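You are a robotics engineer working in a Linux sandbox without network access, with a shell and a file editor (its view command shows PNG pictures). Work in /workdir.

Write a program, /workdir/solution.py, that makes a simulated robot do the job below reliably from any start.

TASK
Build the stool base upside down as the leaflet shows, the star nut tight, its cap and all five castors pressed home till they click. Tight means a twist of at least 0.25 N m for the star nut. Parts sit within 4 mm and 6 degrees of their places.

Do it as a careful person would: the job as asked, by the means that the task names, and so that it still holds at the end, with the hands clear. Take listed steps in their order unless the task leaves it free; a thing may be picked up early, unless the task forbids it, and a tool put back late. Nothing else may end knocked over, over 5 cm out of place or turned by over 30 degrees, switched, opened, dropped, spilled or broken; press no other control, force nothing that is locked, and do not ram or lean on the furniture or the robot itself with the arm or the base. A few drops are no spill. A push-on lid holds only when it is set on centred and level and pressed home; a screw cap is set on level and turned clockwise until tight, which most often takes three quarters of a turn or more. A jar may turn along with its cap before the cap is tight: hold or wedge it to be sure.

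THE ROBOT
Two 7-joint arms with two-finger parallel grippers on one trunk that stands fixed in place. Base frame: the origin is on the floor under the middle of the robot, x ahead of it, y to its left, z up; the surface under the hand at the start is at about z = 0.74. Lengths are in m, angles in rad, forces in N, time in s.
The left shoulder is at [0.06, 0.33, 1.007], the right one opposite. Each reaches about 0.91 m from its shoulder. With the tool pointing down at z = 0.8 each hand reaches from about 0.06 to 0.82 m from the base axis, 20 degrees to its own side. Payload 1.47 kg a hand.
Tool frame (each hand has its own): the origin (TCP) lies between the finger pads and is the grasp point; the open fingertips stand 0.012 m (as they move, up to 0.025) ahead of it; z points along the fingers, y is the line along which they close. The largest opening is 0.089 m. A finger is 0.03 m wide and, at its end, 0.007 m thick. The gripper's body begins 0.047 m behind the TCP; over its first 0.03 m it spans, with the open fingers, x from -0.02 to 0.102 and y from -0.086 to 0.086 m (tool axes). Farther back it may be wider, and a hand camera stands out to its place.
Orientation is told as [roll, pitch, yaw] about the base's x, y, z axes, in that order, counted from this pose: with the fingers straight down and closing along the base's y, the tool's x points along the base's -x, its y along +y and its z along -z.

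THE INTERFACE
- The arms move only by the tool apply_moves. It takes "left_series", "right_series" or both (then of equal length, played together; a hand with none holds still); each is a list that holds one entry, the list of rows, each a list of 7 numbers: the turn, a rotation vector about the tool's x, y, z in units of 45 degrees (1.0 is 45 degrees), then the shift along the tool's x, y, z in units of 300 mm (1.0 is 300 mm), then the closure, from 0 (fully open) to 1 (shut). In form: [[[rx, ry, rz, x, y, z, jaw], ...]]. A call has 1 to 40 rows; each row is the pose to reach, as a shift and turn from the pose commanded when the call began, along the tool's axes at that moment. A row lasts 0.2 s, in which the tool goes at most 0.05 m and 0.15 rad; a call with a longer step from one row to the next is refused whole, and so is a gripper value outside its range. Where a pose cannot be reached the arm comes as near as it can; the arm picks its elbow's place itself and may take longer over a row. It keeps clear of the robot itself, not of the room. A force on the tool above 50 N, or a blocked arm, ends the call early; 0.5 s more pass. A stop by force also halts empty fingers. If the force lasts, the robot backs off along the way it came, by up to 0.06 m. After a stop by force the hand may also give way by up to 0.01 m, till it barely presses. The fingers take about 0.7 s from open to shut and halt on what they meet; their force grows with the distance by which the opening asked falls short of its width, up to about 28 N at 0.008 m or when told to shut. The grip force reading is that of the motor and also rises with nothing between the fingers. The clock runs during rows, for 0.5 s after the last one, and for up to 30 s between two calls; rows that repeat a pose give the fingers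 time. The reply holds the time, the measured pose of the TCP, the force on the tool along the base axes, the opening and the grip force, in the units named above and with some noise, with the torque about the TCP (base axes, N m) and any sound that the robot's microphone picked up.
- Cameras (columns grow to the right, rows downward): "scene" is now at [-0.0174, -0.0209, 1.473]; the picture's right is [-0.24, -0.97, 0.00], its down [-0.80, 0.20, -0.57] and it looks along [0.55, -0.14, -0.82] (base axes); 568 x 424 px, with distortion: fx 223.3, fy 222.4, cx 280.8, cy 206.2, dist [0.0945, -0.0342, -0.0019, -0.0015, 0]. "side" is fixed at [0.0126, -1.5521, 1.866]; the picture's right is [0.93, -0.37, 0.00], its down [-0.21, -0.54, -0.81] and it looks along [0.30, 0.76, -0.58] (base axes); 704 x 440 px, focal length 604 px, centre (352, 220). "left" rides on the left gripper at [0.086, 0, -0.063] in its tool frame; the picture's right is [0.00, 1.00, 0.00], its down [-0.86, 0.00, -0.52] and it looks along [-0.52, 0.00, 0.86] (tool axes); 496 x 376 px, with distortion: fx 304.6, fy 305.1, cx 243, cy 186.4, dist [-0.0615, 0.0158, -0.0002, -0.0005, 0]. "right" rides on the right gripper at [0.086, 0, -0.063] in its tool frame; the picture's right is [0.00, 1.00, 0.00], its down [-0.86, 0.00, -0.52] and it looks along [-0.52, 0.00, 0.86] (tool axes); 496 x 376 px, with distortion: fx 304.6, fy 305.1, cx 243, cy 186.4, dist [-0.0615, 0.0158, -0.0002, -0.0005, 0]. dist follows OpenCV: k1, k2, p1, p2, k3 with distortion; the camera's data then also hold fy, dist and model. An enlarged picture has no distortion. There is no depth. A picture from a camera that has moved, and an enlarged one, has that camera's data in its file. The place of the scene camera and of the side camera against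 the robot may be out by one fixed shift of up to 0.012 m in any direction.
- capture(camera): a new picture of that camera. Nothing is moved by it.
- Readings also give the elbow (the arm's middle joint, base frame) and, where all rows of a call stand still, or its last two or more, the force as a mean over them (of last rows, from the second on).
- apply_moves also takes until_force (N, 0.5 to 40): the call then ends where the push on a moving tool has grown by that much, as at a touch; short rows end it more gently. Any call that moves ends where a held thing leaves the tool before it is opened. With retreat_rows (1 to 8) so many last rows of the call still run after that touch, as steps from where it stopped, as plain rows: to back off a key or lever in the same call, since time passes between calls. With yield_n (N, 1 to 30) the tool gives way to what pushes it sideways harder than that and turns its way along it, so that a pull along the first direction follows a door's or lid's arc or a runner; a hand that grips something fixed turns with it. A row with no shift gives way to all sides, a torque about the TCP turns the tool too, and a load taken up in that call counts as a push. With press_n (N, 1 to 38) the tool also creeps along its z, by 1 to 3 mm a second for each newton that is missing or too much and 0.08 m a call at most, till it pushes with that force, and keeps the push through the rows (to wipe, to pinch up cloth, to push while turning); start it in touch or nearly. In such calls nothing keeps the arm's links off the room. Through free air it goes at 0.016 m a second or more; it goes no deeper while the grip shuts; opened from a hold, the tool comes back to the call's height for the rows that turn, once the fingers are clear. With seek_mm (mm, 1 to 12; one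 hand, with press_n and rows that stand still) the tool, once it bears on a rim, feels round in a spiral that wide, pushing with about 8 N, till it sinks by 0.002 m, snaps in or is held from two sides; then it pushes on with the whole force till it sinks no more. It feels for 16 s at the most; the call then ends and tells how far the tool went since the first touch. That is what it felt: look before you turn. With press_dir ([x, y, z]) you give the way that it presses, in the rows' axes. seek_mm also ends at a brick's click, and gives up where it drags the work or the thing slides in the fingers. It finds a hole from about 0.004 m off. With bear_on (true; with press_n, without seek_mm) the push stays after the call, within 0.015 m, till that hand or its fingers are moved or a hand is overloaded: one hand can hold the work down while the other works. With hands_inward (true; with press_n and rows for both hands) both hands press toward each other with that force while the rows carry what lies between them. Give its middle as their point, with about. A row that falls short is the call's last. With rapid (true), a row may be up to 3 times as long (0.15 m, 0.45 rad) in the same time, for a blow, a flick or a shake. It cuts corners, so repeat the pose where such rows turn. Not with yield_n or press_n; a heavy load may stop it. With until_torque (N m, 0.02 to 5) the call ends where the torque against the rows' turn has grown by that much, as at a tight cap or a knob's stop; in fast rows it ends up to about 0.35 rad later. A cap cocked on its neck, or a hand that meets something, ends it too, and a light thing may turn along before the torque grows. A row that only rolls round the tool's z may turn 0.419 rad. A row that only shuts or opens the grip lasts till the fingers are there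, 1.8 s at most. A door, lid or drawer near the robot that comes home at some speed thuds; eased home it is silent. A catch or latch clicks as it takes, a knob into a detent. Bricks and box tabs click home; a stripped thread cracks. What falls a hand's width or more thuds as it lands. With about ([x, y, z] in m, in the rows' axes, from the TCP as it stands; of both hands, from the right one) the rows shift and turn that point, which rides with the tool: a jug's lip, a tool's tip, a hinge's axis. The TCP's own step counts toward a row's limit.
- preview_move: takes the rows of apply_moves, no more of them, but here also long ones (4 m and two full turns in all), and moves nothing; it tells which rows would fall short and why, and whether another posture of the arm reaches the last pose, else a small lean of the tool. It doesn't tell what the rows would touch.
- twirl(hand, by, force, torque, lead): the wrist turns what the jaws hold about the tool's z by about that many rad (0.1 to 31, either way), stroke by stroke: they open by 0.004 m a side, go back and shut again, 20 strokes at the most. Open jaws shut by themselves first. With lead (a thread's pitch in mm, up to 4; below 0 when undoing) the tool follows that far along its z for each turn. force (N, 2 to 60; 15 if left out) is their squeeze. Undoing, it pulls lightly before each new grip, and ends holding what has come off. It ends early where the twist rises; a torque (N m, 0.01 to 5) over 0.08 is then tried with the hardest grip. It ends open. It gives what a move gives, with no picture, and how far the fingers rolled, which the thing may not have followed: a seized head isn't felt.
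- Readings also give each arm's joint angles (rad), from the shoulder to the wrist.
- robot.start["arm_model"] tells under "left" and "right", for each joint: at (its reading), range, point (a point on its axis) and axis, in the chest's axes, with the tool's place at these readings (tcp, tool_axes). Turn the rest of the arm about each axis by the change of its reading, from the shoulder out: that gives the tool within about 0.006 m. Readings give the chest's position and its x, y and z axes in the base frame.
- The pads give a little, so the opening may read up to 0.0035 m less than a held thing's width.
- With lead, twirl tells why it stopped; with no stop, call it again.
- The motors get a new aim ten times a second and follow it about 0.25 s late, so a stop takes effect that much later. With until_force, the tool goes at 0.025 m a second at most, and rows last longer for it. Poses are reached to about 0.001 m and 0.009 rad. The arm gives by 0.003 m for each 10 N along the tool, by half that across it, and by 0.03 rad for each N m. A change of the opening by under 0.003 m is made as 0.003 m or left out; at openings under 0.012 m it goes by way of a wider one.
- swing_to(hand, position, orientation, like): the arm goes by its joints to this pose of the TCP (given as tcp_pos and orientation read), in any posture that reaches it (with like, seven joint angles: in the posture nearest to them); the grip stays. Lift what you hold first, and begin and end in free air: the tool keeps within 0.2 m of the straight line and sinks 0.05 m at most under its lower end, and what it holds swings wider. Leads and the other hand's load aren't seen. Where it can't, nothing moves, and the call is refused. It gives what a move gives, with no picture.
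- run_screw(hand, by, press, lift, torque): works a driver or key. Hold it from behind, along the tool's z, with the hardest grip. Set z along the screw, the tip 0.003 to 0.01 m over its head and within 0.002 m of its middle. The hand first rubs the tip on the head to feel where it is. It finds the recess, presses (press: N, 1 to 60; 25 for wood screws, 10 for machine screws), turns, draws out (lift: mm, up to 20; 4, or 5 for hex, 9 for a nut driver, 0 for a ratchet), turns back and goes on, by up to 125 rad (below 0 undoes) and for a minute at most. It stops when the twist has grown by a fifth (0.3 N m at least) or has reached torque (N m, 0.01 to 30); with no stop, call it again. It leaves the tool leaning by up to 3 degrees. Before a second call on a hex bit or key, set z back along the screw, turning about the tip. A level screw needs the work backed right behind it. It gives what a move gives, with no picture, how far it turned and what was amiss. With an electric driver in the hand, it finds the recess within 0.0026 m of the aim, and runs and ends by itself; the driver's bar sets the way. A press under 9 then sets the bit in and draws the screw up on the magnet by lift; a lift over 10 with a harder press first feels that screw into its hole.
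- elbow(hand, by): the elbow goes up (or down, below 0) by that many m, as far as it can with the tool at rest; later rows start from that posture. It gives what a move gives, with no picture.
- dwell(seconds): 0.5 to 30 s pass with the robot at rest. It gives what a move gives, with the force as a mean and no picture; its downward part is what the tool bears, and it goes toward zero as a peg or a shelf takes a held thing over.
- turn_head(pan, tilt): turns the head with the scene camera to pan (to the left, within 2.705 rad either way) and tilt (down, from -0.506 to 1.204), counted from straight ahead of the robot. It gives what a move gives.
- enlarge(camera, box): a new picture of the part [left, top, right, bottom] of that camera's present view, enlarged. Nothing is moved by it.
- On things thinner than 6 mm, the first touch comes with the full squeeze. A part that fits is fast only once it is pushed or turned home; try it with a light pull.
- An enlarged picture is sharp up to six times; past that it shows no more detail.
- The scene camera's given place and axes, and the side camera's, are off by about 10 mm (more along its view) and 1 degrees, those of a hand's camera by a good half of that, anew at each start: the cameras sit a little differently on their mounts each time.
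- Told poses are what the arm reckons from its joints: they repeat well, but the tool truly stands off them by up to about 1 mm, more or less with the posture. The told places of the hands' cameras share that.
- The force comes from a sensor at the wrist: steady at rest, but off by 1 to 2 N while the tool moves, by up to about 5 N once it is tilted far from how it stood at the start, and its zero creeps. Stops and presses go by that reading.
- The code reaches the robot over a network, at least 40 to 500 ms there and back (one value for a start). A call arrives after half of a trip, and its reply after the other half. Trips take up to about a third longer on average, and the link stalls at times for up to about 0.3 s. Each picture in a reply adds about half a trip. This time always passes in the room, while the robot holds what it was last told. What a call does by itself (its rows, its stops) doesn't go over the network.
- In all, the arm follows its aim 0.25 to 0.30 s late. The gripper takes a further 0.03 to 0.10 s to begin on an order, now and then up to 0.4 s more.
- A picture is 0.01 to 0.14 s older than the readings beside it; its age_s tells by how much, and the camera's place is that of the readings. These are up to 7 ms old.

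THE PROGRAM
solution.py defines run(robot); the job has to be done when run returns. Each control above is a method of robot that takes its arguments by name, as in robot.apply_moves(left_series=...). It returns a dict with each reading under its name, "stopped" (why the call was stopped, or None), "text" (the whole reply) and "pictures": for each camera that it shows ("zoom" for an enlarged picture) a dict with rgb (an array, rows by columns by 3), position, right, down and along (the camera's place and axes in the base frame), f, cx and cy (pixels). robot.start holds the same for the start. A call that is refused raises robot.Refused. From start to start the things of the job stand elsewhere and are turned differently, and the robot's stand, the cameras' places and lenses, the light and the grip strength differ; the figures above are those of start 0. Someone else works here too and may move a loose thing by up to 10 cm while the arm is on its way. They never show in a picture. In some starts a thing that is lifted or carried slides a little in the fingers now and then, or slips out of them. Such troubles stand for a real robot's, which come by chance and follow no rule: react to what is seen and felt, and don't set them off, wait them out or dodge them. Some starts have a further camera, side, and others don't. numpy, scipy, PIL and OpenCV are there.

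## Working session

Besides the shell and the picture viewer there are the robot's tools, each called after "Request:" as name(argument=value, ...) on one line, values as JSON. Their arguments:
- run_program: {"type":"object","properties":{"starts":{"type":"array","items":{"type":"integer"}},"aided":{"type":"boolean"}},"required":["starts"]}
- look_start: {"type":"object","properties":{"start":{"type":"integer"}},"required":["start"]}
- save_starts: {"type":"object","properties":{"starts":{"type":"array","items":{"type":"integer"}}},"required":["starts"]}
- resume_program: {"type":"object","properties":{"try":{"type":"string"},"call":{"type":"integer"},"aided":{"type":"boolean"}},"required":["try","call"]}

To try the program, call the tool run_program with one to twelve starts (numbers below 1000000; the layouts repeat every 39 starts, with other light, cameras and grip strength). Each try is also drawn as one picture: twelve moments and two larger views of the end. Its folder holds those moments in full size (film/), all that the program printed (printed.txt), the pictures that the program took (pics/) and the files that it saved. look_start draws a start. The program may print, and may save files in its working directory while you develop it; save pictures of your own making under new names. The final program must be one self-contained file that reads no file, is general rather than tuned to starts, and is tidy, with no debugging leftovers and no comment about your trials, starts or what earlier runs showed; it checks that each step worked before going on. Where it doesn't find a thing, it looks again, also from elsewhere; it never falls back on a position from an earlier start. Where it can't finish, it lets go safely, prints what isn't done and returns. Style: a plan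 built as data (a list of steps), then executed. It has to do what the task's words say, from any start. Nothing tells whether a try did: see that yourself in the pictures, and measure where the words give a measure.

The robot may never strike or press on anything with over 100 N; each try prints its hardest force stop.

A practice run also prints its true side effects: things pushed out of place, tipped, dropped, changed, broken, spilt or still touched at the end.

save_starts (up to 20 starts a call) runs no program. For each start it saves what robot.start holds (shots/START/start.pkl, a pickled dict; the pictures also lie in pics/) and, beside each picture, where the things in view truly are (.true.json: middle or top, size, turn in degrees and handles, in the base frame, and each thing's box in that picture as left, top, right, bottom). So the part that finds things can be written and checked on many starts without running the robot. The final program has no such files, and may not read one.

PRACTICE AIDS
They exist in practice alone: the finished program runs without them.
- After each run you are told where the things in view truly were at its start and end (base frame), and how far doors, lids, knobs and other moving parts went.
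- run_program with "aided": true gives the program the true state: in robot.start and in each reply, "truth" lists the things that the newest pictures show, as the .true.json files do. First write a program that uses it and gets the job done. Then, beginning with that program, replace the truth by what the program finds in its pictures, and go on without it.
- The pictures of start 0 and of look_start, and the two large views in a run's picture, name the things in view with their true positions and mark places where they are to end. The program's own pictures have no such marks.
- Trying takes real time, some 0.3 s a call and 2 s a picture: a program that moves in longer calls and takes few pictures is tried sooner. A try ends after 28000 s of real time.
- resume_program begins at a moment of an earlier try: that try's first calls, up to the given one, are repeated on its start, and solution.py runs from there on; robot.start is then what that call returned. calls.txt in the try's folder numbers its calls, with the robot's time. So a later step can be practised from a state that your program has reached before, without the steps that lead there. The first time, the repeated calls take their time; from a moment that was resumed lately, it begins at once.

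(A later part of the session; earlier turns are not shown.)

```bash
cd /workdir/dev; cat src/20_shapes.py; sed -n 1,140p src/35_bench.py
```

```text
# --------------------------------------------------------------------------------------------- shapes

class Shape:
    """A body given in mm: convex solids, sharp edges (polylines) and round barrels (start, end, radius)."""

    def __init__(self, solids, lines=(), barrels=(), spacing=2.0):
        self.solids = [np.asarray(solid, float) * MM for solid in solids]
        planes = [np.unique(ConvexHull(solid).equations.round(6), axis=0) for solid in self.solids]
        self.planes = np.vstack(planes)
        self.first_plane = np.cumsum([0] + [len(p) for p in planes[:-1]])
        self.corners = np.vstack(self.solids)
        self.middle = (self.corners.min(0) + self.corners.max(0)) / 2
        self.radius = length(self.corners - self.middle).max()
        edges = [self.sample(line, spacing) for line in lines] + [np.zeros((0, 6))]
        rounds = [np.insert(self.sample([a, b], spacing), 6, r * MM, 1) for a, b, r in barrels]
        self.edges, self.barrels = np.vstack(edges), np.vstack(rounds + [np.zeros((0, 7))])

    @staticmethod
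    def sample(line, spacing):
        """Points along a polyline, each with the line's direction."""
        line = np.asarray(line, float)
        rows = []
        for a, b in zip(line[:-1], line[1:]):
            count = max(1, int(length(b - a) / spacing - 0.5))
            rows += [np.concatenate([(a + (b - a) * k / (count + 1)) * MM, unit(b - a)]) for k in range(1, count + 1)]
        return np.array(rows)

    def outline(self, eye):
        """Edge points and directions, with the sides of the barrels as they are seen from the eye."""
        centres, axes, radii = self.barrels[:, :3], self.barrels[:, 3:6], self.barrels[:, 6:]
        toward = np.cross(axes, np.cross(eye - centres, axes))
        lean = np.minimum(radii / (length(toward)[:, None] + 1e-9), 1)
        near = centres + radii * lean * unit(toward)
        side = radii * np.sqrt(1 - lean ** 2) * unit(np.cross(axes, toward))
        return np.vstack([self.edges[:, :3], near + side, near - side]), np.vstack([self.edges[:, 3:], axes, axes])

    def entry(self, origins, directions, shrink=0.0):
        """How far each ray goes before it enters the body (infinite where it misses)."""
        depth = origins @ self.planes[:, :3].T + self.planes[:, 3] + shrink
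        rate = directions @ self.planes[:, :3].T + 1e-9
        meet = -depth / rate
        enter = np.maximum.reduceat(np.where(rate < 0, meet, -np.inf), self.first_plane, 1)
        leave = np.minimum.reduceat(np.where(rate > 0, meet, np.inf), self.first_plane, 1)
        return np.where((enter < leave) & (leave > 0), enter, np.inf).min(1)

    def skin(self, spacing):
        """Points spread over the surface."""
        points = []
        for solid in self.solids:
            for a, b, c in solid[ConvexHull(solid).simplices]:
                n = int(max(length(b - a), length(c - a), length(c - b)) / spacing) + 1
                points += [a + (b - a) * i / n + (c - a) * j / n for i in range(n + 1) for j in range(n + 1 - i)]
        points = np.array(points)
        points = points[np.argsort(-length(points - self.middle))]
        return points[np.unique(np.round(points / spacing), axis=0, return_index=True)[1]]


def grounded(shape, pose, level):
    """The pose, raised or lowered till the shape stands on a level."""
    return lifted(pose, level - carry(pose, shape.corners)[:, 2].min())


def box(xs, ys, zs):
    return list(itertools.product(xs, ys, zs))


def at_height(points, z):
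    return [(x, y, z) for x, y in points]


def prism(points, low, high):
    return at_height(points, low) + at_height(points, high)


def circle(radius, z, x=0.0, start=0, stop=360):
    angles = np.linspace(start, stop, max(5, int(radius ** 0.6 * (stop - start) / 60))) * DEG
    radius /= np.cos((angles[1] - angles[0]) / 2)
    return [(x + radius * np.cos(a), radius * np.sin(a), z) for a in angles]


def drum(radius, low, high, x=0.0):
    angles = np.arange(0, 360, 18) * DEG
    return prism([(x + radius * np.cos(a), radius * np.sin(a)) for a in angles], low, high)


def mirrored(points):
    """Half an outline (y > 0), continued by its mirror image."""
    return list(points) + [(p[0], -p[1], *p[2:]) for p in points[::-1]]


def both_sides(lines):
    return list(lines) + [np.multiply(line, [1, -1, 1]) for line in lines]


def fivefold(lines):
    return [carry(turn(Z, 72 * DEG * k), line) for k in range(5) for line in lines]


def hub_shape():
    """Stands on its origin; a slot opens along x."""
    tip = (61 * np.cos(36 * DEG), 61 * np.sin(36 * DEG))
    root = (30.6, 30.6 * np.tan(36 * DEG))
    slot = [(56, 7.5), (41.5, 7.5), (41.5, 14.45), (30.6, 14.45)]
    rim = [(56, 7.5), (56, 20), tip]
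    solids = fivefold(both_sides([prism([(30.6, 14.45), (56, 14.45), (56, 20), tip, root], 0, 38),
                                  box((41.5, 56), (7.5, 14.45), (0, 38))]) + [box((30, 56), (-15, 15), (0, 6))])
    solids += [np.vstack(fivefold([prism([root], 0, 38)])), drum(4.8, 38, 76)]
    lines = fivefold([at_height(mirrored(slot), 38)] + both_sides([at_height(rim, 38), prism(rim[:1], 6, 38)]))
    return Shape(solids, lines + [circle(4.7, 76)], [((0, 0, 54), (0, 0, 75), 4.9)], spacing=2.5)


def leg_shape():
    """Lies on its origin, the tenon toward -x and the socket toward +x."""
    tenon = [(-63.4, 7.05), (-79, 7.05), (-79, 14), (-89, 14)]
    flank = [(-63.4, 16, 37), (64, 12, 24.7)]
    belly = [(-63.4, 16, 4), (-63.4, 13, 0), (64, 12, 4), (64, 9, 0)]
    solids = [box((-89, -79), (-14, 14), (7, 38)), box((-79, -63), (-7, 7), (7, 38)),
              mirrored(flank + belly), drum(13.9, 0, 30, 75)]
    lines = [at_height(mirrored(tenon), 38), at_height(mirrored(tenon), 7.4), circle(9, 30, 75), circle(6.35, 30, 75),
             circle(13.9, 30, 75, -125, 125)]
    lines += [[(x, y, 30.88 - 0.0965 * x) for x, y in mirrored([(a, 8.2), (b, 8.2)]) + [(a, 8.2)]]
              for a, b in ((-56.5, -21.7), (-17.3, 18), (22.3, 57.5))]
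    lines += both_sides([[(-63.4, 7, 37)] + flank, prism(tenon[2:3], 7.4, 38), prism(tenon[3:], 7.4, 38),
                         [flank[0], belly[0], belly[2]]])
    return Shape(solids, lines, [((75, 0, 6), (75, 0, 30), 13.9)], spacing=2.5)


def plate_shape():
    lines = [circle(54, 2.8), circle(19.8, 12.8), circle(5.5, 12.8), circle(19.8, 3)]
    return Shape([drum(54, 0, 3), drum(20, 3, 13)], lines, [((0, 0, 3), (0, 0, 13), 19.9)])


def washer_shape():
    return Shape([drum(15, 0, 2)], [circle(15, 1.8), circle(15, 0.2), circle(5.55, 2), circle(5.55, 0)])


def nut_shape():
    """Stands on its collar; a lobe points along x."""
    angles = np.arange(0, 361, 6)
    radii = np.interp(np.abs(wrap(angles, 72)), np.arange(0, 37, 6), [22.15, 22.05, 21.55, 20.35, 19.05, 17.85, 17.4])
    rim = np.column_stack([radii * np.cos(angles * DEG), radii * np.sin(angles * DEG)])
    lobe = prism([*rim[:6], *rim[-6:], (0, 0)], 5.3, 13.3)
    lines = [at_height(rim, 13.3), at_height(rim, 5.3), circle(8, 14), circle(5.3, 14), circle(5.3, 0)]
    return Shape(fivefold([lobe]) + [drum(17, 5.3, 13.3), drum(11, 0, 6), drum(8, 13, 14)], lines)


def cap_shape():
    """Stands on its open end; the other end has a rounded rim."""
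    rim = circle(5.7, 8.7)
    barrels = [((0, 0, 0), (0, 0, 8.7), 9)] + [(a, b, 3.3) for a, b in zip(rim[:-1], rim[1:])]
    return Shape([drum(9, 0, 8.7) + drum(8, 0, 11) + drum(5.7, 0, 12)], [circle(8.9, 0.1), circle(5, 0)], barrels, 1.2)


def castor_shape():
    """The origin is the middle of the wheels, which turn about y; the stem points down."""
    def on_axle(points):
        return carry(turn(X, 90 * DEG), points)

    solids = [on_axle(drum(25, -20, 20) + drum(20, -23.6, 23.6)), drum(9.3, -30, -5, 17), drum(5, -53, -30, 17)]
    lines = both_sides([on_axle(circle(19.6, 23.5)), on_axle(circle(24.8, 21.3, 0, 30, 215)),
                        on_axle(circle(24.6, 10, 0, 30, 215))])
    hood = both_sides([on_axle(circle(27.25, 19, 0, 221, 372))])
    lines += hood + [[hood[0][k], hood[1][k]] for k in (0, -1)] + [circle(8, -31, 17), circle(3.4, -53, 17)]
    barrels = [((17, 0, -32), (17, 0, -51), 5), ((17, 0, -20), (17, 0, -30), 9.4)]
    barrels += [(*ends, 25) for ends in both_sides([[(0, 10, 0), (0, 21, 0)]])]
    return Shape(solids, lines, barrels)


def finger_reach(gap):
    """How far the fingertips stand ahead of the grasp point at an opening."""
    return np.sqrt(0.055 ** 2 - (gap / 2 - 0.009) ** 2) - 0.030


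def finger_solids(gap):
    """The two fingers in the tool's frame, in mm."""
    y, z = gap / 2 / MM, finger_reach(gap) / MM
    return both_sides([box((-15, 15), (y, y + 6.5), (z - 41, z)), box((-9, 9), (y + 6, y + 14), (z - 41, z - 7)),
                       box((-14, 14), (y, y + 15), (z - 53, z - 39)) + box((-14, 14), (14, y + 33), (z - 70, z - 64))
                       + box((-8, 8), (14, y + 42), (z - 85, z - 72))])


HAND_SOLIDS = [box((-25, 25), (-49, 49), (-47,)) + box((-38, 38), (-48, 48), (-190,)),
               box((-53, -25), (-18, 18), (-122, -78)), box((72, 106), (-14, 14), (-99, -62)),
               box((75,), (-6, 6), (-95, -82)) + box((35,), (-6, 6), (-125, -110))]
HUB, LEG, PLATE, WASHER = hub_shape(), leg_shape(), plate_shape(), washer_shape()
NUT, CAP, CASTOR = nut_shape(), cap_shape(), castor_shape()
BLOCK = Shape([box((-105, 105), (-80, 80), (0, 28))])
PEG_BOARD = Shape([box((-95, 95), (-28, 28), (0, 8))])
LEAFLET = Shape([box((-5, 193), (-210, 210), (0,)) + box((160, 193), (-210, 210), (268,))])


# ---------------------------------------------------------------------------------------------- bench

CELL = 2 * MM
GRID_ORIGIN = np.array([0.10, -0.90])
GRID = GRID_ORIGIN + CELL * np.stack(np.mgrid[:520, :830], -1)
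UPRIGHT, UPSIDE_DOWN = np.eye(4), turn(X, np.pi)
LEG_YAWS = np.add.outer([0, 180], [-4, -2, 0, 2, 4]).ravel() * DEG
PEG_SEAT = 18.3 * MM        # how high the washer lies on its peg
ON_SIDE, ON_OTHER_SIDE = turn(X, 90 * DEG), turn(X, -90 * DEG)


@dataclass(eq=False)
class Kind:
    """A sort of thing: how it looks from above, and the ways it can rest on a level top."""
    name: str
    shape: Shape
    count: int
    colour: str
    patch: tuple            # length and width of its colour patch, in mm; one number for a disc
    patch_height: float
    rests: tuple = (UPRIGHT,)
    period: float = 360     # it looks the same after this turn about its z, in degrees (0: after any)
    tilts: tuple = (0,)     # it is let go at one of these angles about its x, best first, and falls into a rest
    loose: bool = True      # one of the job's parts, which the hands may move

    @property
    def middle(self):
        """The middle of its bulk: on the axis of a round thing, between the wheels of a castor."""
        return self.shape.middle * ((0, 0, 0) if self.name == "castor" else (1, 1, 1) if self.period == 360 else Z)

    def resting(self, rest, x, y, level, yaw=0.0):
        """The pose in one of its rests, with its middle over x, y."""
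        pose = turn(Z, yaw) @ rest
        middle = carry(pose, self.middle)
        return grounded(self.shape, shift(x - middle[0], y - middle[1]) @ pose, level)

    def yaws(self, rest, step):
        period = self.period if abs(rest[2, 2]) > 0.99 else 360
        return np.arange(0, max(period, 1), step) * DEG

    def any_way(self, pose):
        """Turns that cover the ways in which a thing may lean on something; a leg keeps the heading of this pose."""
        if self.name == "leg":
            return [turn(Z, heading(pose[:3, 0]) + yaw) @ turn(Y, pitch * DEG) @ turn(X, roll * DEG)
                    for yaw in LEG_YAWS[::2] for pitch in range(-24, 25, 8) for roll in range(0, 360, 20)]
        heights = np.linspace(1, -1, 130)
        around = np.sqrt(1 - heights ** 2) * np.exp(2.4j * np.arange(len(heights)))
        return [swing(Z, up) @ turn(Z, yaw) for up in np.column_stack([around.real, around.imag, heights])
                for yaw in self.yaws(UPRIGHT, 18)]


KINDS = {kind.name: kind for kind in [
    Kind("leaflet", LEAFLET, 1, "grey", (80, 420), 0.0, loose=False),
    Kind("hub", HUB, 1, "grey", (112,), 0.038, period=72),
    Kind("plate", PLATE, 1, "grey", (106,), 0.005, (UPRIGHT, UPSIDE_DOWN), period=0),
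    Kind("leg", LEG, 5, "dark", (172, 24), 0.026, (UPRIGHT, ON_SIDE, ON_OTHER_SIDE, UPSIDE_DOWN), tilts=(0, 31, 90, 121)),
    Kind("castor", CASTOR, 5, "grey", (48,), 0.040, (ON_SIDE, ON_OTHER_SIDE), tilts=(90,)),
    Kind("nut", NUT, 1, "red", (38,), 0.014, (UPRIGHT, UPSIDE_DOWN), period=72),
    Kind("washer", WASHER, 1, "yellow", (28,), 0.020, period=0),
    Kind("cap", CAP, 1, "yellow", (16,), 0.012, (UPRIGHT, UPSIDE_DOWN, ON_SIDE), period=0, tilts=(0, 25, 90)),
    Kind("block", BLOCK, 1, "wood", (210, 160), 0.028, loose=False),
    Kind("peg board", PEG_BOARD, 1, "wood", (190, 56), 0.008, loose=False)]}


@dataclass(eq=False)
class Thing:
    kind: Kind
    pose: np.ndarray
    score: float = np.inf       # how well it matched the pictures of the whole bench
    sure: bool = False          # its pose is known well enough to take hold of it
    place: np.ndarray = None    # its pose in the hub's frame, once it is fitted
    clicked: bool = False       # it was heard to click, or has had the firmest push
    home: bool = False          # it is all the way down, tight or clicked

    @property
    def name(self):
        return self.kind.name

    @property
    def free(self):
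        return self.kind.loose and self.place is None

    @property
    def lies_well(self):
        """Whether it lies in the rest from which it is fitted: a castor on its side, all else upright."""
        up = self.pose[2, :3]
        return (abs(up[1]) if self.name == "castor" else up[2]) > np.cos(6 * DEG)

    @property
    def body(self):
        return self.kind.shape, self.pose

    @property
    def middle(self):
        return carry(self.pose, self.kind.middle)


def cells(points):
    """Grid indices of points."""
    index = np.round((np.asarray(points)[..., :2] - GRID_ORIGIN) / CELL).astype(int)
    return np.clip(index[..., 0], 0, GRID.shape[0] - 1), np.clip(index[..., 1], 0, GRID.shape[1] - 1)


def footprint(bodies, grow=0.0):
    mask = np.zeros(GRID.shape[:2], np.uint8)
    for shape, pose in bodies:
        for solid in shape.solids:
            cv2.fillConvexPoly(mask, cv2.convexHull(np.column_stack(cells(carry(pose, solid))[::-1])), 1)
    return grown(mask, round(grow / CELL)) > 0


def room_in(mask):
    """How far each cell lies from the nearest one outside the mask."""
    return cv2.distanceTransform(mask.astype(np.uint8), cv2.DIST_L2, 5) * CELL


def relief(bodies, level):
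    """The height of the top of the bodies over each cell of the grid."""
    heights = np.full(GRID.shape[:2], level, np.float32)
    for shape, pose in bodies:
        under = footprint([(shape, pose)])
        origins = carry(inv(pose), np.insert(GRID[under], 2, 2.0, 1))
        heights[under] = np.maximum(heights[under], 2.0 - shape.entry(origins, -pose[2:3, :3], -0.5 * MM))
    return heights


def evidence(views, colour, height, hidden_by=(), finger_margin=6):
    """For each cell, the share of the views that show this colour at its height; steep views count most."""
    votes, weights = np.zeros((2, *GRID.shape[:2]), np.float32)
    for view in views:
        pixels = view.project(np.dstack([GRID, np.broadcast_to(height, votes.shape)]))
        clear = ~(view.covered([view.fingers], finger_margin) | view.covered(hidden_by, 3 * MM * view.focal / 0.4))
        slant = length(GRID - view.pose[:2, 3]) / (view.pose[2, 3] - height)
        weight = sampled(clear.astype(np.float32), pixels) / (1 + slant ** 2) ** 3
        votes += weight * sampled(view.colours[colour].astype(np.float32), pixels)
        weights += weight
    return votes / (weights + 0.003)


def patch_kernel(patch, yaw):
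```

View /workdir/dev/m1.png

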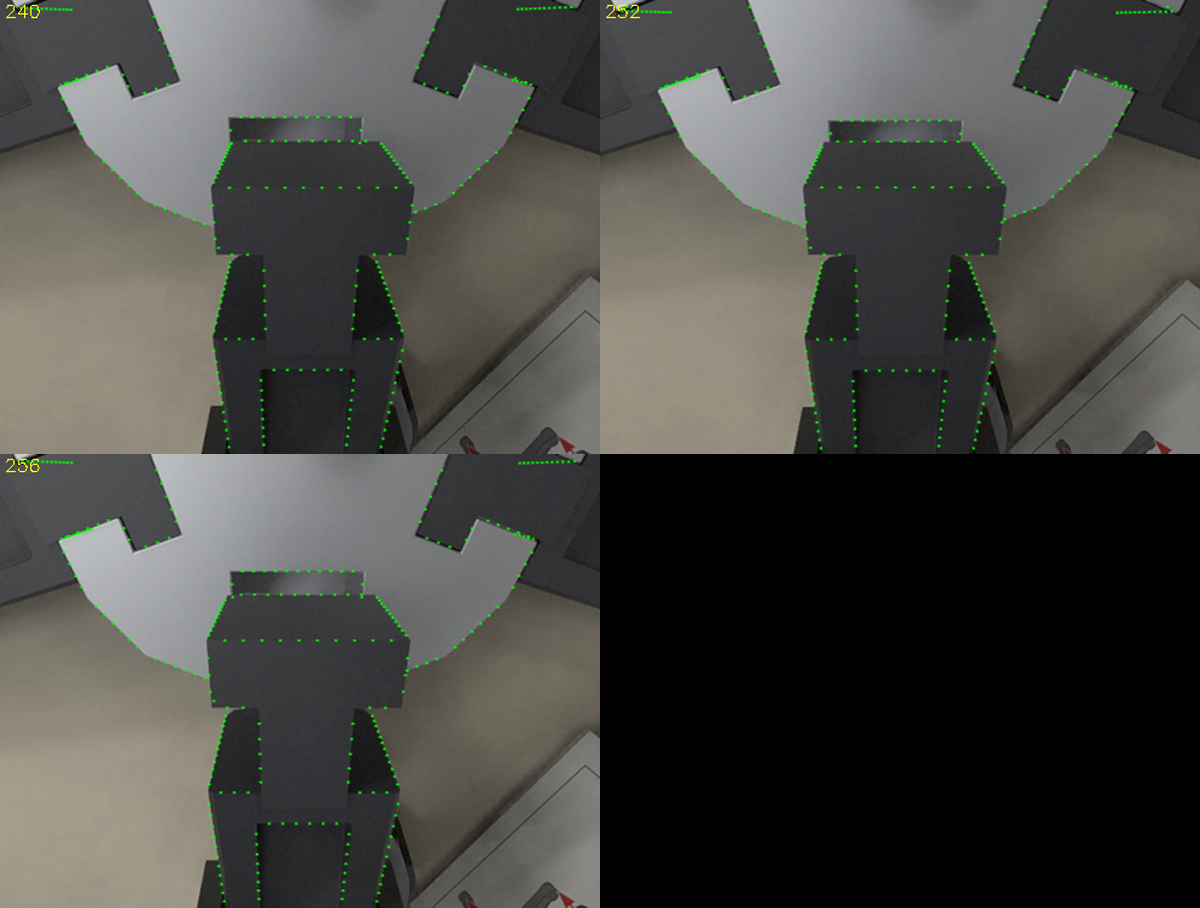

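View /workdir/dev/m2.png

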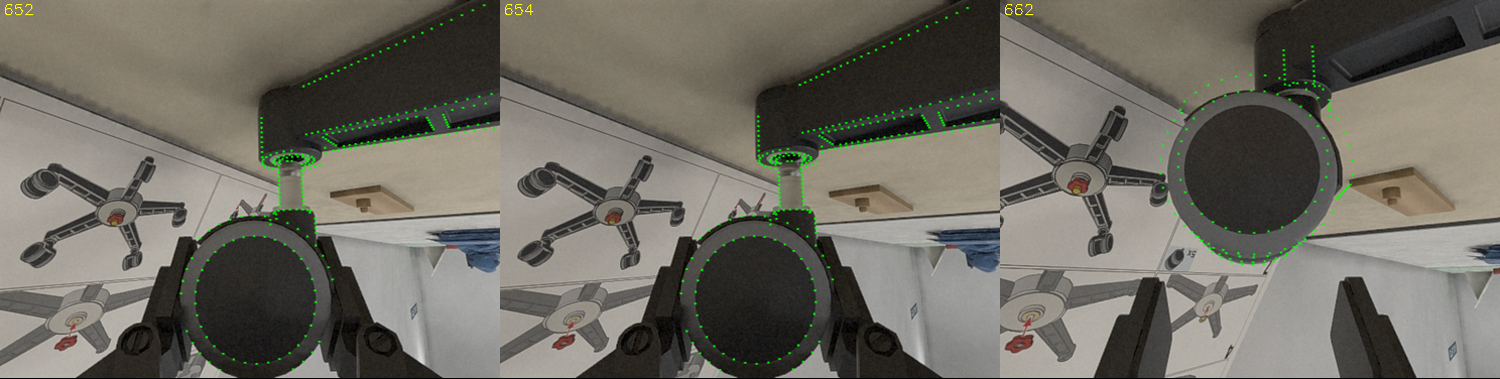

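```bash
cd /workdir/dev; cat lg.py sh.py t_side.py; W=230 python3 lg.py 023_start245 232 262 a
```

```text
import sys,glob,re,os
run=sys.argv[1]
if not os.path.isdir(run): run=sorted(glob.glob(f'/workdir/runs/*{run}'))[-1]
a=int(sys.argv[2]) if len(sys.argv)>2 else 0; b=int(sys.argv[3]) if len(sys.argv)>3 else 10**9
mode=sys.argv[4] if len(sys.argv)>4 else 'n'   # a: all calls, n: only notable calls
n=0
for l in open(run+'/log.txt'):
    l=l.rstrip(); m=re.match(r'\s+#(\d+)',l)
    if m: n=int(m.group(1))
    if not a<=n<=b: continue
    if m:
        if mode!='a' and not ('{' in l or 'stopped' in l or "['" in l or '["' in l): continue
        l=l.strip().replace('the force on the tool changed by as much as was asked; the commanded pose now lies on the row\'s line, as ','').replace(', ',' ')
        l=re.sub(r"'press_dir': \[.*?\]",'',l)
    print(re.sub(r' +',' ',l)[:int(os.environ.get('W',230))])
import sys
from dv import *
run=sys.argv[1]
if not os.path.isdir(run): run=sorted(glob.glob(f'/workdir/runs/*{run}'))[-1]
ns=[int(a) for a in sys.argv[2:] if a.isdigit()]
o=dict(a.split('=') for a in sys.argv[2:] if '=' in a)
show(run,ns,cols=int(o.get('c',3)),w=int(o.get('w',496)),s=int(o.get('s',1)),raw='raw' in o,gamma=float(o.get('g',0.7)))
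from dv import *
np.set_printoptions(precision=3,suppress=True,linewidth=200)
def load(run,tag):
    return debug_restore(None,pickle.load(open(sorted(glob.glob(f'/workdir/runs/{run}/s*{tag}*.pkl'))[-1],'rb')))
def tell(plan,goal):
    if not plan: print('   none');return
    pk=plan.thing.pose@plan.grasp.tool; pl=goal@plan.grasp.tool
    print('  ',plan.arm.name,'cost',round(plan.cost,2),'pick lean',round(lean_of(pk)/DEG),'slope',round(pk[2,1],2),'place lean',round(lean_of(pl)/DEG),'slope',round(pl[2,1],2),'tilt',round(tilt_of(goal)/DEG),'at',goal[:3,3],'tcp in thing',plan.grasp.tool[:3,3]*1000,'w',round(plan.grasp.width*1000,1))
def aside(job,t):
    t0=time.time()
    for goals,costs in spare_places(job.bench,job.arms,t,job.site):
        plan=plan_transfer(job.arms,t,goals,job.terrain(t),False,costs);print(' aside',len(goals),round(time.time()-t0,1),'s');tell(plan,plan and goals[plan.goal])
        if plan: return plan,goals
if __name__=='__main__':
  for run in ('015_start44','015_start42','015_start45'):
    job=load(run,'end');b=job.bench
    for t in b.things:
        if t.name=='leg' and t.free:
            print(run,t.middle,round(tilt_of(t.pose)/DEG));t0=time.time();r=job.plan_fitting(t);print(round(time.time()-t0,1),'s');aside(job,t)
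#232 look l [-0.4 0.7 -0.1 0.1 1.5 1.1]
load [ 0. 0. 0. -0. 0. -0.] 0.7968 0.7768
core [-0.1 -0.14 0.06 -0.04 -0.08 -0.18] 0.9367
line up [ 1.87 -0.3 15.16] [-0.07 -0.09 -0.03]
#233 t=476.2 l apply {'until_force': 7} [0.6016 -0.0781 0.8271] F [-0.2 0.8 0.6] M [-0.08 0.04 -0.01] gap 0.0301 27.8 stopped in row 3 (left hand): far along as the tool got
#234 t=477.4 l apply {'until_force': 4} [0.6017 -0.0782 0.8271] F [0.2 0.6 0.1] M [-0.12 0.02 -0.01] gap 0.0301 28.7 stopped in row 3 (left hand): far along as the tool got
short [ 1.1572 -0.6 47.9242]
#235 t=494.6 l apply {'press_n': 12 'seek_mm': 4} [0.6021 -0.0783 0.827] F [0.0 -0.6 7.1] M [-0.1 0.11 -0.01] gap 0.0301 28 ['the left tool went since the first touch: [0.0002 0.0 0.0]']
#236 t=495.9 l apply {'until_force': 4} [0.6015 -0.0772 0.8272] F [0.3 0.2 0.9] M [-0.1 0.02 -0.01] gap 0.0301 27.8 stopped in row 3 (left hand): far along as the tool got
short [ 0.9987 0.4497 48.0242]
#237 t=496.9 l apply [0.6017 -0.077 0.8272] F [0.0 -0.5 3.1] M [-0.08 0.08 -0.01] gap 0.0301 28.7
#238 look l [ 0. 0.7 0.1 0.6 0.6 -0. ]
load [ 0.07 0.04 -0.09 0.35 -3.93 0.04] 0.7895 0.7651
core [ 0.19 0.35 0.01 -0.08 0.03 -0.21] 0.9312
line up [1.7 0.71 8.66] [-0.12 -0.53 -0.07]
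#239 t=498.2 l apply {'until_force': 7} [0.6019 -0.0774 0.8272] F [-0.1 0.6 0.2] M [-0.07 0.03 -0.01] gap 0.0301 27.7 stopped in row 3 (left hand): far along as the tool got
#240 look l [-0.1 0.7 0.2 0.4 0.1 0.3]
load [ 0. -0. 0. -0. -0. -0.] 0.813 0.793
core [-0.09 -0.19 -0.01 -0.01 -0.07 0.32] 0.9282
line up [ 1.83 0.56 15.03] [ 0. -0.16 -0.05]
#241 t=499.7 l apply {'until_force': 7} [0.6019 -0.0776 0.8272] F [-0.3 0.6 0.6] M [-0.07 0.05 -0.02] gap 0.0301 27.6 stopped in row 3 (left hand): far along as the tool got
#242 look l [-0.2 0.7 0.2 0.6 0.3 0.4]
load [-0. 0. 0. 0. -0. -0.] 0.8215 0.8015
core [ 0.06 0.02 -0.01 -0.02 -0.08 1.44] 0.9303
line up [ 1.82 0.25 15.04] [-0.01 -0.15 -0.14]
#243 t=501.1 l apply {'until_force': 7} [0.6019 -0.078 0.8272] F [-0.5 1.2 1.0] M [-0.13 0.07 -0.01] gap 0.0301 28.1 stopped in row 3 (left hand): far along as the tool got
#244 look l [-0.3 1. 0.2 0.7 0.7 0.4]
load [ 0. 0. -0. -0. 0. 0.] 0.8071 0.7871
core [ 0.01 -0.07 -0.03 -0.02 -0.07 0.07] 0.9403
line up [ 2.03 0.02 15.06] [-0.02 -0.12 -0.14]
#245 t=502.6 l apply {'until_force': 7} [0.6017 -0.0776 0.8272] F [-0.3 1.1 0.7] M [-0.09 0.04 -0.01] gap 0.0301 27.6 stopped in row 3 (left hand): far along as the tool got
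#246 t=503.8 l apply {'until_force': 4} [0.602 -0.0779 0.8272] F [0.4 0.6 0.3] M [-0.11 0.02 -0.01] gap 0.0301 27.7 stopped in row 3 (left hand): far along as the tool got
short [ 1.4469 -0.4898 47.8872]
#247 t=521.0 l apply {'press_n': 12 'seek_mm': 4} [0.6018 -0.0779 0.8271] F [1.8 1.2 7.1] M [-0.03 0.0 -0.01] gap 0.0301 27.7 ['the left tool went since the first touch: [-0.0003 0.0001 -0.0001]']
#248 t=522.3 l apply {'until_force': 4} [0.6007 -0.0779 0.8272] F [1.0 0.8 1.0] M [-0.07 0.06 -0.01] gap 0.0301 27.9 stopped in row 3 (left hand): far along as the tool got
short [ 0.2919 -0.3169 47.8873]
#249 t=523.3 l apply [0.6002 -0.0781 0.8271] F [0.9 1.1 3.0] M [-0.05 0.06 -0.01] gap 0.0301 27.5
#250 look l [-0.2 0.9 0. 1.7 0.8 0.5]
load [ 0.07 0.01 -0.07 -0.63 -3.16 0.58] 0.7945 0.7727
core [-0.12 0. 0.07 -0.05 -0.09 -1.63] 0.937
line up [ 0.14 -0.22 8.95] [-0.04 -0.29 0.26]
#251 t=524.7 l apply {'until_force': 7} [0.6002 -0.0783 0.8271] F [-0.3 0.9 1.1] M [-0.07 0.05 0.0] gap 0.0301 28.5 stopped in row 3 (left hand): far along as the tool got
#252 look l [-0.3 0.8 -0.1 0.9 1.8 -0. ]
load [ 0. 0. 0. -0. 0. 0.] 0.8076 0.7876
core [-0.05 -0.05 0.03 -0.04 -0.09 0.61] 0.9403
line up [ 0.3 -0.33 14.93] [-0. -0.34 0.02]
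#253 t=526.1 l apply {'until_force': 7} [0.601 -0.0786 0.8271] F [0.4 0.9 0.4] M [-0.15 0.07 0.0] gap 0.0301 27.5 stopped in row 3 (left hand): far along as the tool got
#254 look l [-0.5 0.5 0.1 0.5 1.2 -0.3]
load [ 0. -0. 0. -0. 0. -0.] 0.796 0.776
core [ 0.02 -0.23 0. -0.03 -0.06 -0.81] 0.9355
line up [ 1.04 -0.82 14.74] [ 0.02 -0.38 0.09]
#255 t=527.6 l apply {'until_force': 7} [0.6008 -0.0783 0.8271] F [-0.3 1.4 1.3] M [-0.09 0.06 0.0] gap 0.0301 27.9 stopped in row 3 (left hand): far along as the tool got
#256 look l [-0.6 0.6 0.1 1.2 1. 0.4]
load [-0. 0. 0. 0. 0. 0.] 0.7937 0.7737
core [ 0.08 -0.08 -0.04 -0.02 -0.07 0.24] 0.9374
line up [ 0.89 -0.44 14.78] [ 0.09 -0.39 0.03]
#257 t=529.1 l apply {'until_force': 7} [0.6007 -0.0779 0.8272] F [-0.4 0.8 1.0] M [-0.03 0.07 0.01] gap 0.0301 28.5 stopped in row 3 (left hand): far along as the tool got
#258 t=530.3 l apply {'until_force': 4} [0.6009 -0.0781 0.8272] F [0.6 0.5 0.5] M [-0.08 0.04 0.0] gap 0.0301 28 stopped in row 3 (left hand): far along as the tool got
short [-0.1003 -0.2868 48.3248]
#259 t=547.5 l apply {'press_n': 12 'seek_mm': 4} [0.6014 -0.0784 0.8271] F [-0.6 0.4 7.0] M [-0.06 0.07 0.01] gap 0.0301 27.7 ['the left tool went since the first touch: [0.0004 0.0 -0.0001]']
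#260 t=548.8 l apply {'until_force': 4} [0.6016 -0.0776 0.8271] F [0.1 0.7 0.5] M [-0.16 0.02 0.0] gap 0.0301 27.9 stopped in row 3 (left hand): far along as the tool got
short [ 0.6966 0.4277 48.355 ]
#261 t=549.8 l apply [0.6011 -0.0766 0.8269] F [0.4 0.5 2.4] M [-0.1 -0.01 0.0] gap 0.0301 27.8
TROUBLE drop the five legs into the hub the leg did not go in
#262 t=551.8 l apply [0.6011 -0.0763 0.8845] F [0.1 0.8 -1.1] M [-0.11 0.02 0.0] gap 0.0301 28.1
carry 0.06 0
```

```bash
cd /workdir/dev; cat t_press.py; W=200 python3 lg.py 023_start253 650 664 a; python3 t_press.py '023_start2[45]*' | tail -40
```

```text
import glob,re,pickle,sys
import numpy as np
np.set_printoptions(precision=2,suppress=True,linewidth=200)
rows=[]
for run in sorted(glob.glob('/workdir/runs/'+(sys.argv[1] if len(sys.argv)>1 else '02[0-3]')+'_*')):
    look=None;prev=None;name=None
    for l in open(run+'/log.txt'):
        if l.startswith('pick'): name=l.split()[1]
        m=re.match(r'\s+#(\d+) look',l)
        if m: look=int(m.group(1));continue
        m=re.match(r"\s+#(\d+) t=\S+ (\w) \w+ (\{.*\})? ?\[([^\]]*)\] F \[([^\]]*)\]",l)
        if not m: continue
        p=np.array(eval(m.group(4)));F=np.array(eval(m.group(5)));o=eval(m.group(3)) if m.group(3) else {}
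        if o.get('press_n',0)>=18 and 'seek_mm' not in o and 'stopped' not in l and prev is not None:
            z=pickle.load(open(f'{run}/v{look:04d}.pkl','rb'))['picture']
            tz=np.array(z['along'])*0.8557+np.array(z['down'])*-0.5175
            sh=np.array([0.06,0.33 if m.group(2)=='l' else -0.33,1.007]);d=sh-p;r=np.hypot(*d[:2]);inw=d[:2]/r
            rows.append((name,o['press_n'],inw,d[2]/r,tz,F,p-prev,'snap' in l or 'click' in l,r))
        if 'press_n' not in o: prev=p
for name in ('cap','castor'):
  for n in (18,28,38):
    R=[r for r in rows if r[0]==name and r[1]==n]
    if len(R)<2: continue
    rad=np.array([r[5][:2]@r[2]/r[5][2] for r in R]);mv=np.array([r[6][:2]@r[2] for r in R])*1000
    A=np.vstack([np.column_stack([r[2]*r[3],r[2],r[4][:2]*-r[4][2]]) for r in R]);b=np.concatenate([r[5][:2]/r[5][2] for r in R]);c=np.concatenate([r[6][:2]*1000 for r in R])
    k=np.linalg.lstsq(A,b,rcond=None)[0];k2=np.linalg.lstsq(A,c,rcond=None)[0]
    print(name,n,len(R),'clicked',sum(r[7] for r in R),'Fz',np.mean([r[5][2] for r in R]).round(1),'radial ratio',np.percentile(rad,[5,50,95]),'moved in mm',np.percentile(mv,[5,50,95]),'| coef',k,'resid',np.std(b-A@k).round(2),'| move coef',k2,np.std(c-A@k2).round(2))
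#650 look r [-0.4 0.2 0.2 -4.4 -0. 4. ]
load [-0. 0. 0. -0. -0. -0.] 0.8103 0.7903
leg [ 0.1 -0.06 -0.13 -0. 0.01 -0. ] [0.5041]
line up [-0.28 0.69 6.37] [-0. -0.34 0. ]
#651 t=1532.4 r apply {'until_force': 7} [0.8 0.056 0.8289] F [-0.2 0.6 -0.9] M [-0.01 -0.04 -0.03] gap 0.0508 27.5
#652 look r [-0. -0.1 0. 3.3 1. -3.8]
load [0. 0. 0. 0. 0. 0.] 0.7884 0.7684
leg [-1.2 0.73 1.02 -0.02 -0. 0.01] [0.462]
line up [ 1.57 -0.88 -1.12] [0.05 0.29 0. ]
#653 t=1533.9 r apply {'until_force': 7} [0.7991 0.0568 0.8292] F [-0.4 0.4 -1.3] M [0.03 -0.08 -0.04] gap 0.0508 27.6
#654 look r [-0.1 -0. 0.5 3.5 1. -3.5]
load [ 0. 0. 0. 0. 0. -0.] 0.7925 0.7725
leg [ 0. -0. 0.21 -0.02 -0. 0.01] [0.4447]
line up [ 0.46 0.13 -0.54] [ 0.06 0.28 -0. ]
#655 t=1536.2 r apply {'until_force': 4} [0.7995 0.0556 0.8181] F [0.8 0.5 -1.4] M [0.02 -0.15 -0.06] gap 0.0508 27.5 stopped in row 8 (right hand): far along as the tool got
short [ 0.1352 -0.4074 10.2291]
#656 t=1538.1 r apply {'press_n': 18 } [0.8034 0.0628 0.8079] F [-8.1 -3.4 13.1] M [-0.05 0.22 0.12] gap 0.0505 26.9
short 5.816e-05
#657 t=1539.9 r apply {'press_n': 28 } [0.8083 0.0664 0.8063] F [-11.6 -5.2 23.6] M [0.19 0.25 0.24] gap 0.0505 26.4 ['heard: snap']
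short -0.001524
#658 t=1541.7 r apply {'press_n': 2 } [0.8055 0.0629 0.8063] F [5.4 2.4 4.2] M [0.4 -0.37 -0.17] gap 0.0505 27
#659 t=1543.6 r apply [0.8055 0.063 0.8063] F [-0.2 0.1 -0.3] M [0.03 -0.03 -0.01] gap 0.0591 0
#660 t=1545.0 r apply [0.8027 0.0616 0.8488] F [-1.0 0.4 -0.2] M [0.0 -0.11 -0.09] gap 0.0591 0.1
#661 t=1545.8 r apply [0.8066 0.0628 0.8568] F [-0.3 0.0 -0.1] M [0.04 -0.06 -0.01] gap 0.0591 0.2
#662 look r [-1.1 -0.9 -0.2 0.1 3.7 1.7]
seat castor [ 0.34 -1.57 0.13] 0.02091 0.3586
TROUBLE press the five castors home the castor is not seen in its place
#663 t=1549.2 r apply [0.8068 0.0628 0.9169] F [-0.2 0.4 -0.4] M [0.02 -0.05 -0.02] gap 0.0591 0
#664 t=1553.0 r swing [0.2799 -0.5596 1.0597] F [-0.4 0.1 0.1] M [0.01 -0.06 0.03] gap 0.0591 0.1
```

```bash
cd /workdir/dev; cat dv.py ed.py build.py; sed -n 140,330p src/35_bench.py
```

```text
import glob,pickle,time,os
for _f in sorted(glob.glob('/workdir/dev/src/*.py')): exec(compile(open(_f).read(),_f,'exec'))
from mont import mont
def pk(f,lens,gap=0.0889):
    z=pickle.load(open(f,'rb'));v=View(z['pictures']['zoom'],lens,gap);v.truth=z.get('truth',[]);return v
def overlay(v,bodies,others=(),s=1,gamma=0.7,crop=None):
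    im=(255*(v.rgb[:,:,::-1]/255)**gamma).astype(np.uint8).copy()
    if s!=1: im=cv2.resize(im,None,fx=s,fy=s,interpolation=cv2.INTER_CUBIC)
    px=np.zeros((0,2))
    if bodies:
        _,px,_=visible_edges(v,bodies,others)
        for p in px: cv2.circle(im,tuple((((p+.5)*s-.5)*16).astype(int)),8,(0,255,0),-1,cv2.LINE_AA,4)
    if crop and len(px):
        c=(px.min(0)+px.max(0))/2*s;r=max((px.max(0)-px.min(0))*[1,1.32])*s*crop/2
        im=cv2.getRectSubPix(im,(int(2*r),int(2*r/1.32)),tuple(map(float,c)))
    return im
def vv(run,n):
    z=pickle.load(open(f'{run}/v{n:04d}.pkl','rb'));p=dict(z['picture']);p['rgb']=cv2.imdecode(p['rgb'],1)
    v=View(p,Lens([z.get('offset',np.zeros(6))],z['error'],z['hue']),z['gap']);v.truth=z['truth'];v.number=n;v.hand=z['hand'];return v
def show(run,ns,cols=3,w=496,s=1,gamma=0.7,raw=False):
    ims=[]
    for n in ns:
        v=vv(run,n);bodies=[];others=[]
        for f in sorted(glob.glob(f'{run}/f{n:04d}_*.pkl')):
            z=pickle.load(open(f,'rb'));bodies+=[(KINDS[a].shape,p) for a,p in z['bodies']]
        im=overlay(v,[] if raw else bodies,s=s,gamma=gamma);cv2.putText(im,str(n),(3,14),0,0.5,(0,255,255),1);ims.append(im)
    mont(ims,cols,w=w)
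import glob
def sub(old,new,count=1):
    hits=[f for f in sorted(glob.glob('/workdir/dev/src/*.py')) if old in open(f).read()]
    assert len(hits)==1,(len(hits),old[:80])
    s=open(hits[0]).read()
    assert count==0 or s.count(old)==count,(s.count(old),old[:80])
    open(hits[0],'w').write(s.replace(old,new))
def between(start,end,new):
    hits=[f for f in sorted(glob.glob('/workdir/dev/src/*.py')) if start in open(f).read()]
    assert len(hits)==1,(len(hits),start)
    s=open(hits[0]).read();a=s.index(start);b=s.index(end,a+1) if end else len(s)
    open(hits[0],'w').write(s[:a]+new+s[b:])
import glob,sys,zlib,base64
s=''.join(open(f).read() for f in sorted(glob.glob('/workdir/dev/src/*.py')))
for f in sys.argv[1:]:
    if f.endswith('.pkl'): s+='\nSTATE="'+base64.b64encode(zlib.compress(open(f,'rb').read())).decode()+'"\n'
    else: s+='\n\n'+open(f).read()
open('/workdir/solution.py','w').write(s); compile(s,'s','exec')
def patch_kernel(patch, yaw):
    """Weights that answer with 1 to a patch of this size and heading that stands free."""
    half = np.array(patch) / 2
    span = int((length(half) + 12) * MM / CELL)
    offsets = np.stack(np.mgrid[-span:span + 1, -span:span + 1], -1) * CELL / MM @ turn(Z, yaw)[:2, :2]
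    outside = length(offsets) - half[0] if len(patch) == 1 else (np.abs(offsets) - half).max(-1)
    inner, ring = outside <= 0, (outside > 3) & (outside < 11)
    return (inner / inner.sum() - 0.7 * ring / ring.sum()).astype(np.float32)


def patches(votes, patch, count, allowed):
    """The places (x, y, heading, score) where the votes form such a patch, best first."""
    yaws = np.arange(0, 180, 3 if len(patch) == 2 else 180) * DEG
    scores, headings = np.full(votes.shape, -1, np.float32), np.zeros(votes.shape)
    for yaw in yaws:
        score = cv2.filter2D(votes, -1, patch_kernel(patch, yaw), borderType=cv2.BORDER_CONSTANT)
        headings[score > scores] = yaw
        scores = np.maximum(scores, score)
    scores[~allowed] = -1
    found = []
    while len(found) < count and scores.max() > 0.3:
        best = np.unravel_index(scores.argmax(), scores.shape)
        found.append((*GRID[best], headings[best], scores[best]))
        offsets = np.abs((GRID - GRID[best]) @ turn(Z, headings[best])[:2, :2]) / MM
        scores[(offsets[..., 0] < 0.85 * patch[0]) & (offsets[..., 1] < patch[-1])] = -1
    return found


def learn_bench_hue(views, level):
    """The commonest hue in front of the robot."""
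    pixels = np.stack(np.meshgrid(np.arange(0, views[0].size[0], 4), np.arange(0, views[0].size[1] * 2 // 3, 4)), -1)
    hues = []
    for view in views:
        ahead = (np.abs(view.on_plane(pixels, level)[..., :2] - [0.56, -0.08]) < [0.18, 0.45]).all(-1)
        hues.append(view.hue()[0][pixels[..., 1], pixels[..., 0]][ahead])
    hues = np.vstack(hues)
    hue = np.median(hues, 0)
    for radius in (0.1, 0.06, 0.04, 0.04):
        hue = hues[length(hues - hue) < radius].mean(0)
    return hue


def facing(views, point, count=3):
    """Those of the views that show a point best."""
    def slant(view):
        pixel = view.project(point)
        column, row = np.clip(pixel, 0, view.size - 1).astype(int)
        hidden = not view.shows(pixel, 12) or view.covered([view.fingers], 20)[row, column]
        return length(unit(point - view.pose[:3, 3])[:2]) + 0.5 * (not view.shows(pixel, 45)) + 10 * hidden

    ranked = sorted(views, key=slant)
    return ranked[:1] + [view for view in ranked[1:count] if slant(view) < 10]


class Bench:
    """The bench top and what is on it."""

    def __init__(self, level):
        self.level = level
        self.top = np.ones(GRID.shape[:2], bool)
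        self.things = []
        self.bad_grips = []     # tool poses in which taking hold of something failed

    def all(self, name):
        return [thing for thing in self.things if thing.name == name]

    def fitted(self, name):
        return [thing for thing in self.assembly() if thing.name == name]

    @property
    def hub(self):
        if not self.all("hub"):
            raise Trouble("the hub was not found")
        return self.all("hub")[0]

    def assembly(self):
        """The hub and what is fitted to it."""
        return [thing for thing in self.things if thing.place is not None]

    def move_assembly(self, pose):
        for thing in self.assembly():
            thing.pose = pose @ thing.place

    def bodies(self, *but):
        return [thing.body for thing in self.things if thing not in but]

    def find_top(self, views, finger_margin):
        bare = evidence(views, "bench", self.level, finger_margin=finger_margin) > 0.4
        bare = cv2.morphologyEx(bare.astype(np.uint8), cv2.MORPH_OPEN, np.ones((5, 5), np.uint8))
        _, labels, stats, _ = cv2.connectedComponentsWithStats(bare)
        largest = np.argwhere(labels == 1 + stats[1:, cv2.CC_STAT_AREA].argmax())[:, ::-1].astype(np.int32)
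        corners = cv2.boxPoints(cv2.minAreaRect(largest)).round().astype(np.int32)
        self.top = cv2.fillConvexPoly(np.zeros_like(bare), corners, 1) > 0

    def find_leaflet(self, views, finger_margin):
        """The leaflet's foot is a long straight border with bare bench before it and none behind."""
        covered = 1 - evidence(views, "bench", self.level, finger_margin=finger_margin)
        span = int(0.24 / CELL)
        offsets = np.stack(np.mgrid[-span:span + 1, -span:span + 1], -1) * CELL
        best = (0.0, None)
        for yaw in np.arange(-30, 31, 1.5) * DEG:
            depth, side = (offsets @ turn(Z, yaw)[:2, :2]).transpose(2, 0, 1)
            foot = (depth > 0) & (depth < 0.03) & (np.abs(side) < 0.21)
            before = (depth > -0.02) & (depth < 0.02) & (np.abs(side) < 0.23) & ~foot
            scores = cv2.filter2D(covered, -1, (foot / foot.sum() - before / before.sum()).astype(np.float32))
            scores[~self.inside(0.05)] = 0
            if scores.max() > best[0]:
                x, y = GRID[np.unravel_index(scores.argmax(), scores.shape)]
                best = scores.max(), shift(x, y, self.level) @ turn(Z, yaw)
        return [Thing(KINDS["leaflet"], best[1])] if best[0] > 0.5 else []

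    def supports(self, x, y, *but):
        """The levels on which a thing at x, y may rest: the bench, and whatever else lies there."""
        near = [thing.body for thing in self.things if thing not in but and thing.name != "leaflet"
                and length(thing.middle[:2] - [x, y]) < thing.kind.shape.radius + 0.012]
        heights = relief(near, self.level)[length(GRID - [x, y]) < 0.012]
        top = np.percentile(heights, 70)
        return [self.level] + [top] * int(top > self.level + 2 * MM)

    def guesses(self, kind, x, y, *but, yaws=None):
        """Poses for a thing seen at x, y: in each of its rests, on each support."""
        levels = self.supports(x, y, *but) + [self.level + PEG_SEAT] * (kind.name == "washer")
        return [kind.resting(rest, x, y, level, yaw) for rest in kind.rests for level in levels
                for yaw in (kind.yaws(rest, 8) if yaws is None else yaws)]

    def find(self, kind, views, mirages=(), calibrated=True):
        """Adds the things of a kind that the views show, as many as are missing, but none at these mirages."""
        missing, margin = kind.count - len(self.all(kind.name)), 8 if calibrated else 25
        if missing < 1:
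            return
        if kind.name == "leaflet":
            self.things += self.find_leaflet(views, margin)
            return
        known = [thing for thing in self.things if thing.kind.colour != "wood" or kind.colour == "wood"]
        bright = kind.colour in ("red", "yellow")
        heights = relief([thing.body for thing in self.assembly() if bright], self.level) + kind.patch_height
        hidden_by = [thing.body for thing in known if not bright or thing.kind.colour == kind.colour]
        votes = evidence(views, kind.colour, heights, hidden_by, margin)
        allowed = self.inside(0.004) & ~footprint([thing.body for thing in mirages if thing.kind is kind])
        found = []
        for x, y, yaw, score in patches(votes, kind.patch, missing + 2 * kind.loose, allowed):
            if not kind.loose:
                found.append(Thing(kind, kind.resting(UPRIGHT, x, y, self.level, yaw), score))
                continue
            yaws = yaw + LEG_YAWS if kind.name == "leg" else None
            near = facing(views, np.array([x, y, heights[cells([x, y])]]), 3 if calibrated else 1)
            pose, agreement = locate(alone(kind.shape), self.guesses(kind, x, y, yaws=yaws), near,
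                                     0.012 if calibrated else 0.04, RESTING if calibrated else LEVEL,
                                     [thing.body for thing in known])
            score += agreement * (3 if kind.name == "hub" else 1) - 0.25
            plain = kind.name == "leg" and tilt_of(pose) < 1 * DEG and agreement > 0.55 and score > 1.0
            found.append(Thing(kind, pose, score, sure=plain))
            debug("found", kind.name, found[-1].middle.round(4), round(score, 2), round(agreement, 2), round(tilt_of(pose) / DEG))
        for thing in sorted(found, key=lambda thing: -thing.score):
            rivals = [other for other in self.all(kind.name) if length(other.middle - thing.middle) < 0.03]
            if thing.score > 0.4 and not rivals and len(self.all(kind.name)) < kind.count:
                self.things.append(thing)

    def inside(self, margin):
        """The cells that lie this far inside the edge of the bench top."""
        return room_in(self.top) > margin


def calibrate(views, poses, level):
    """The mount error of a camera, and the hub's true pose, from the poses in which its views show the hub."""
    marks = np.array([[0, 0, 38], [50, 0, 38], [-50, 0, 38], [0, 50, 38], [0, -50, 38]]) * MM
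    seen = [carry(inv(view.pose) @ pose, marks) for view, pose in zip(views, poses)]

    def unpack(values):
        return nudged(np.eye(4), values[:6]), shift(*values[6:9]) @ turn(Z, values[9])

    def misses(values):
        error, hub = unpack(values)
        rows = []
        for view, points in zip(views, seen):
            miss = carry(inv(view.told @ error) @ hub, marks) - points
            distance, ray = length(points[0]), unit(points[0])
            rows.append((miss - 0.7 * np.outer(miss @ ray, ray)).ravel() / (0.15 * MM + 0.001 * distance))
        return np.concatenate(rows + [values[:3] / 0.012, values[3:6] / (1.2 * DEG), [(values[8] - level) / 0.004]])

    start = np.concatenate([np.zeros(6), poses[-1][:3, 3], [heading(poses[-1][:3, 0])]])
    values = least_squares(misses, start, loss="soft_l1", x_scale=0.01).x
    worst = np.sqrt((misses(values)[:-7].reshape(len(views), -1) ** 2).mean(1))
    return *unpack(values), worst
```

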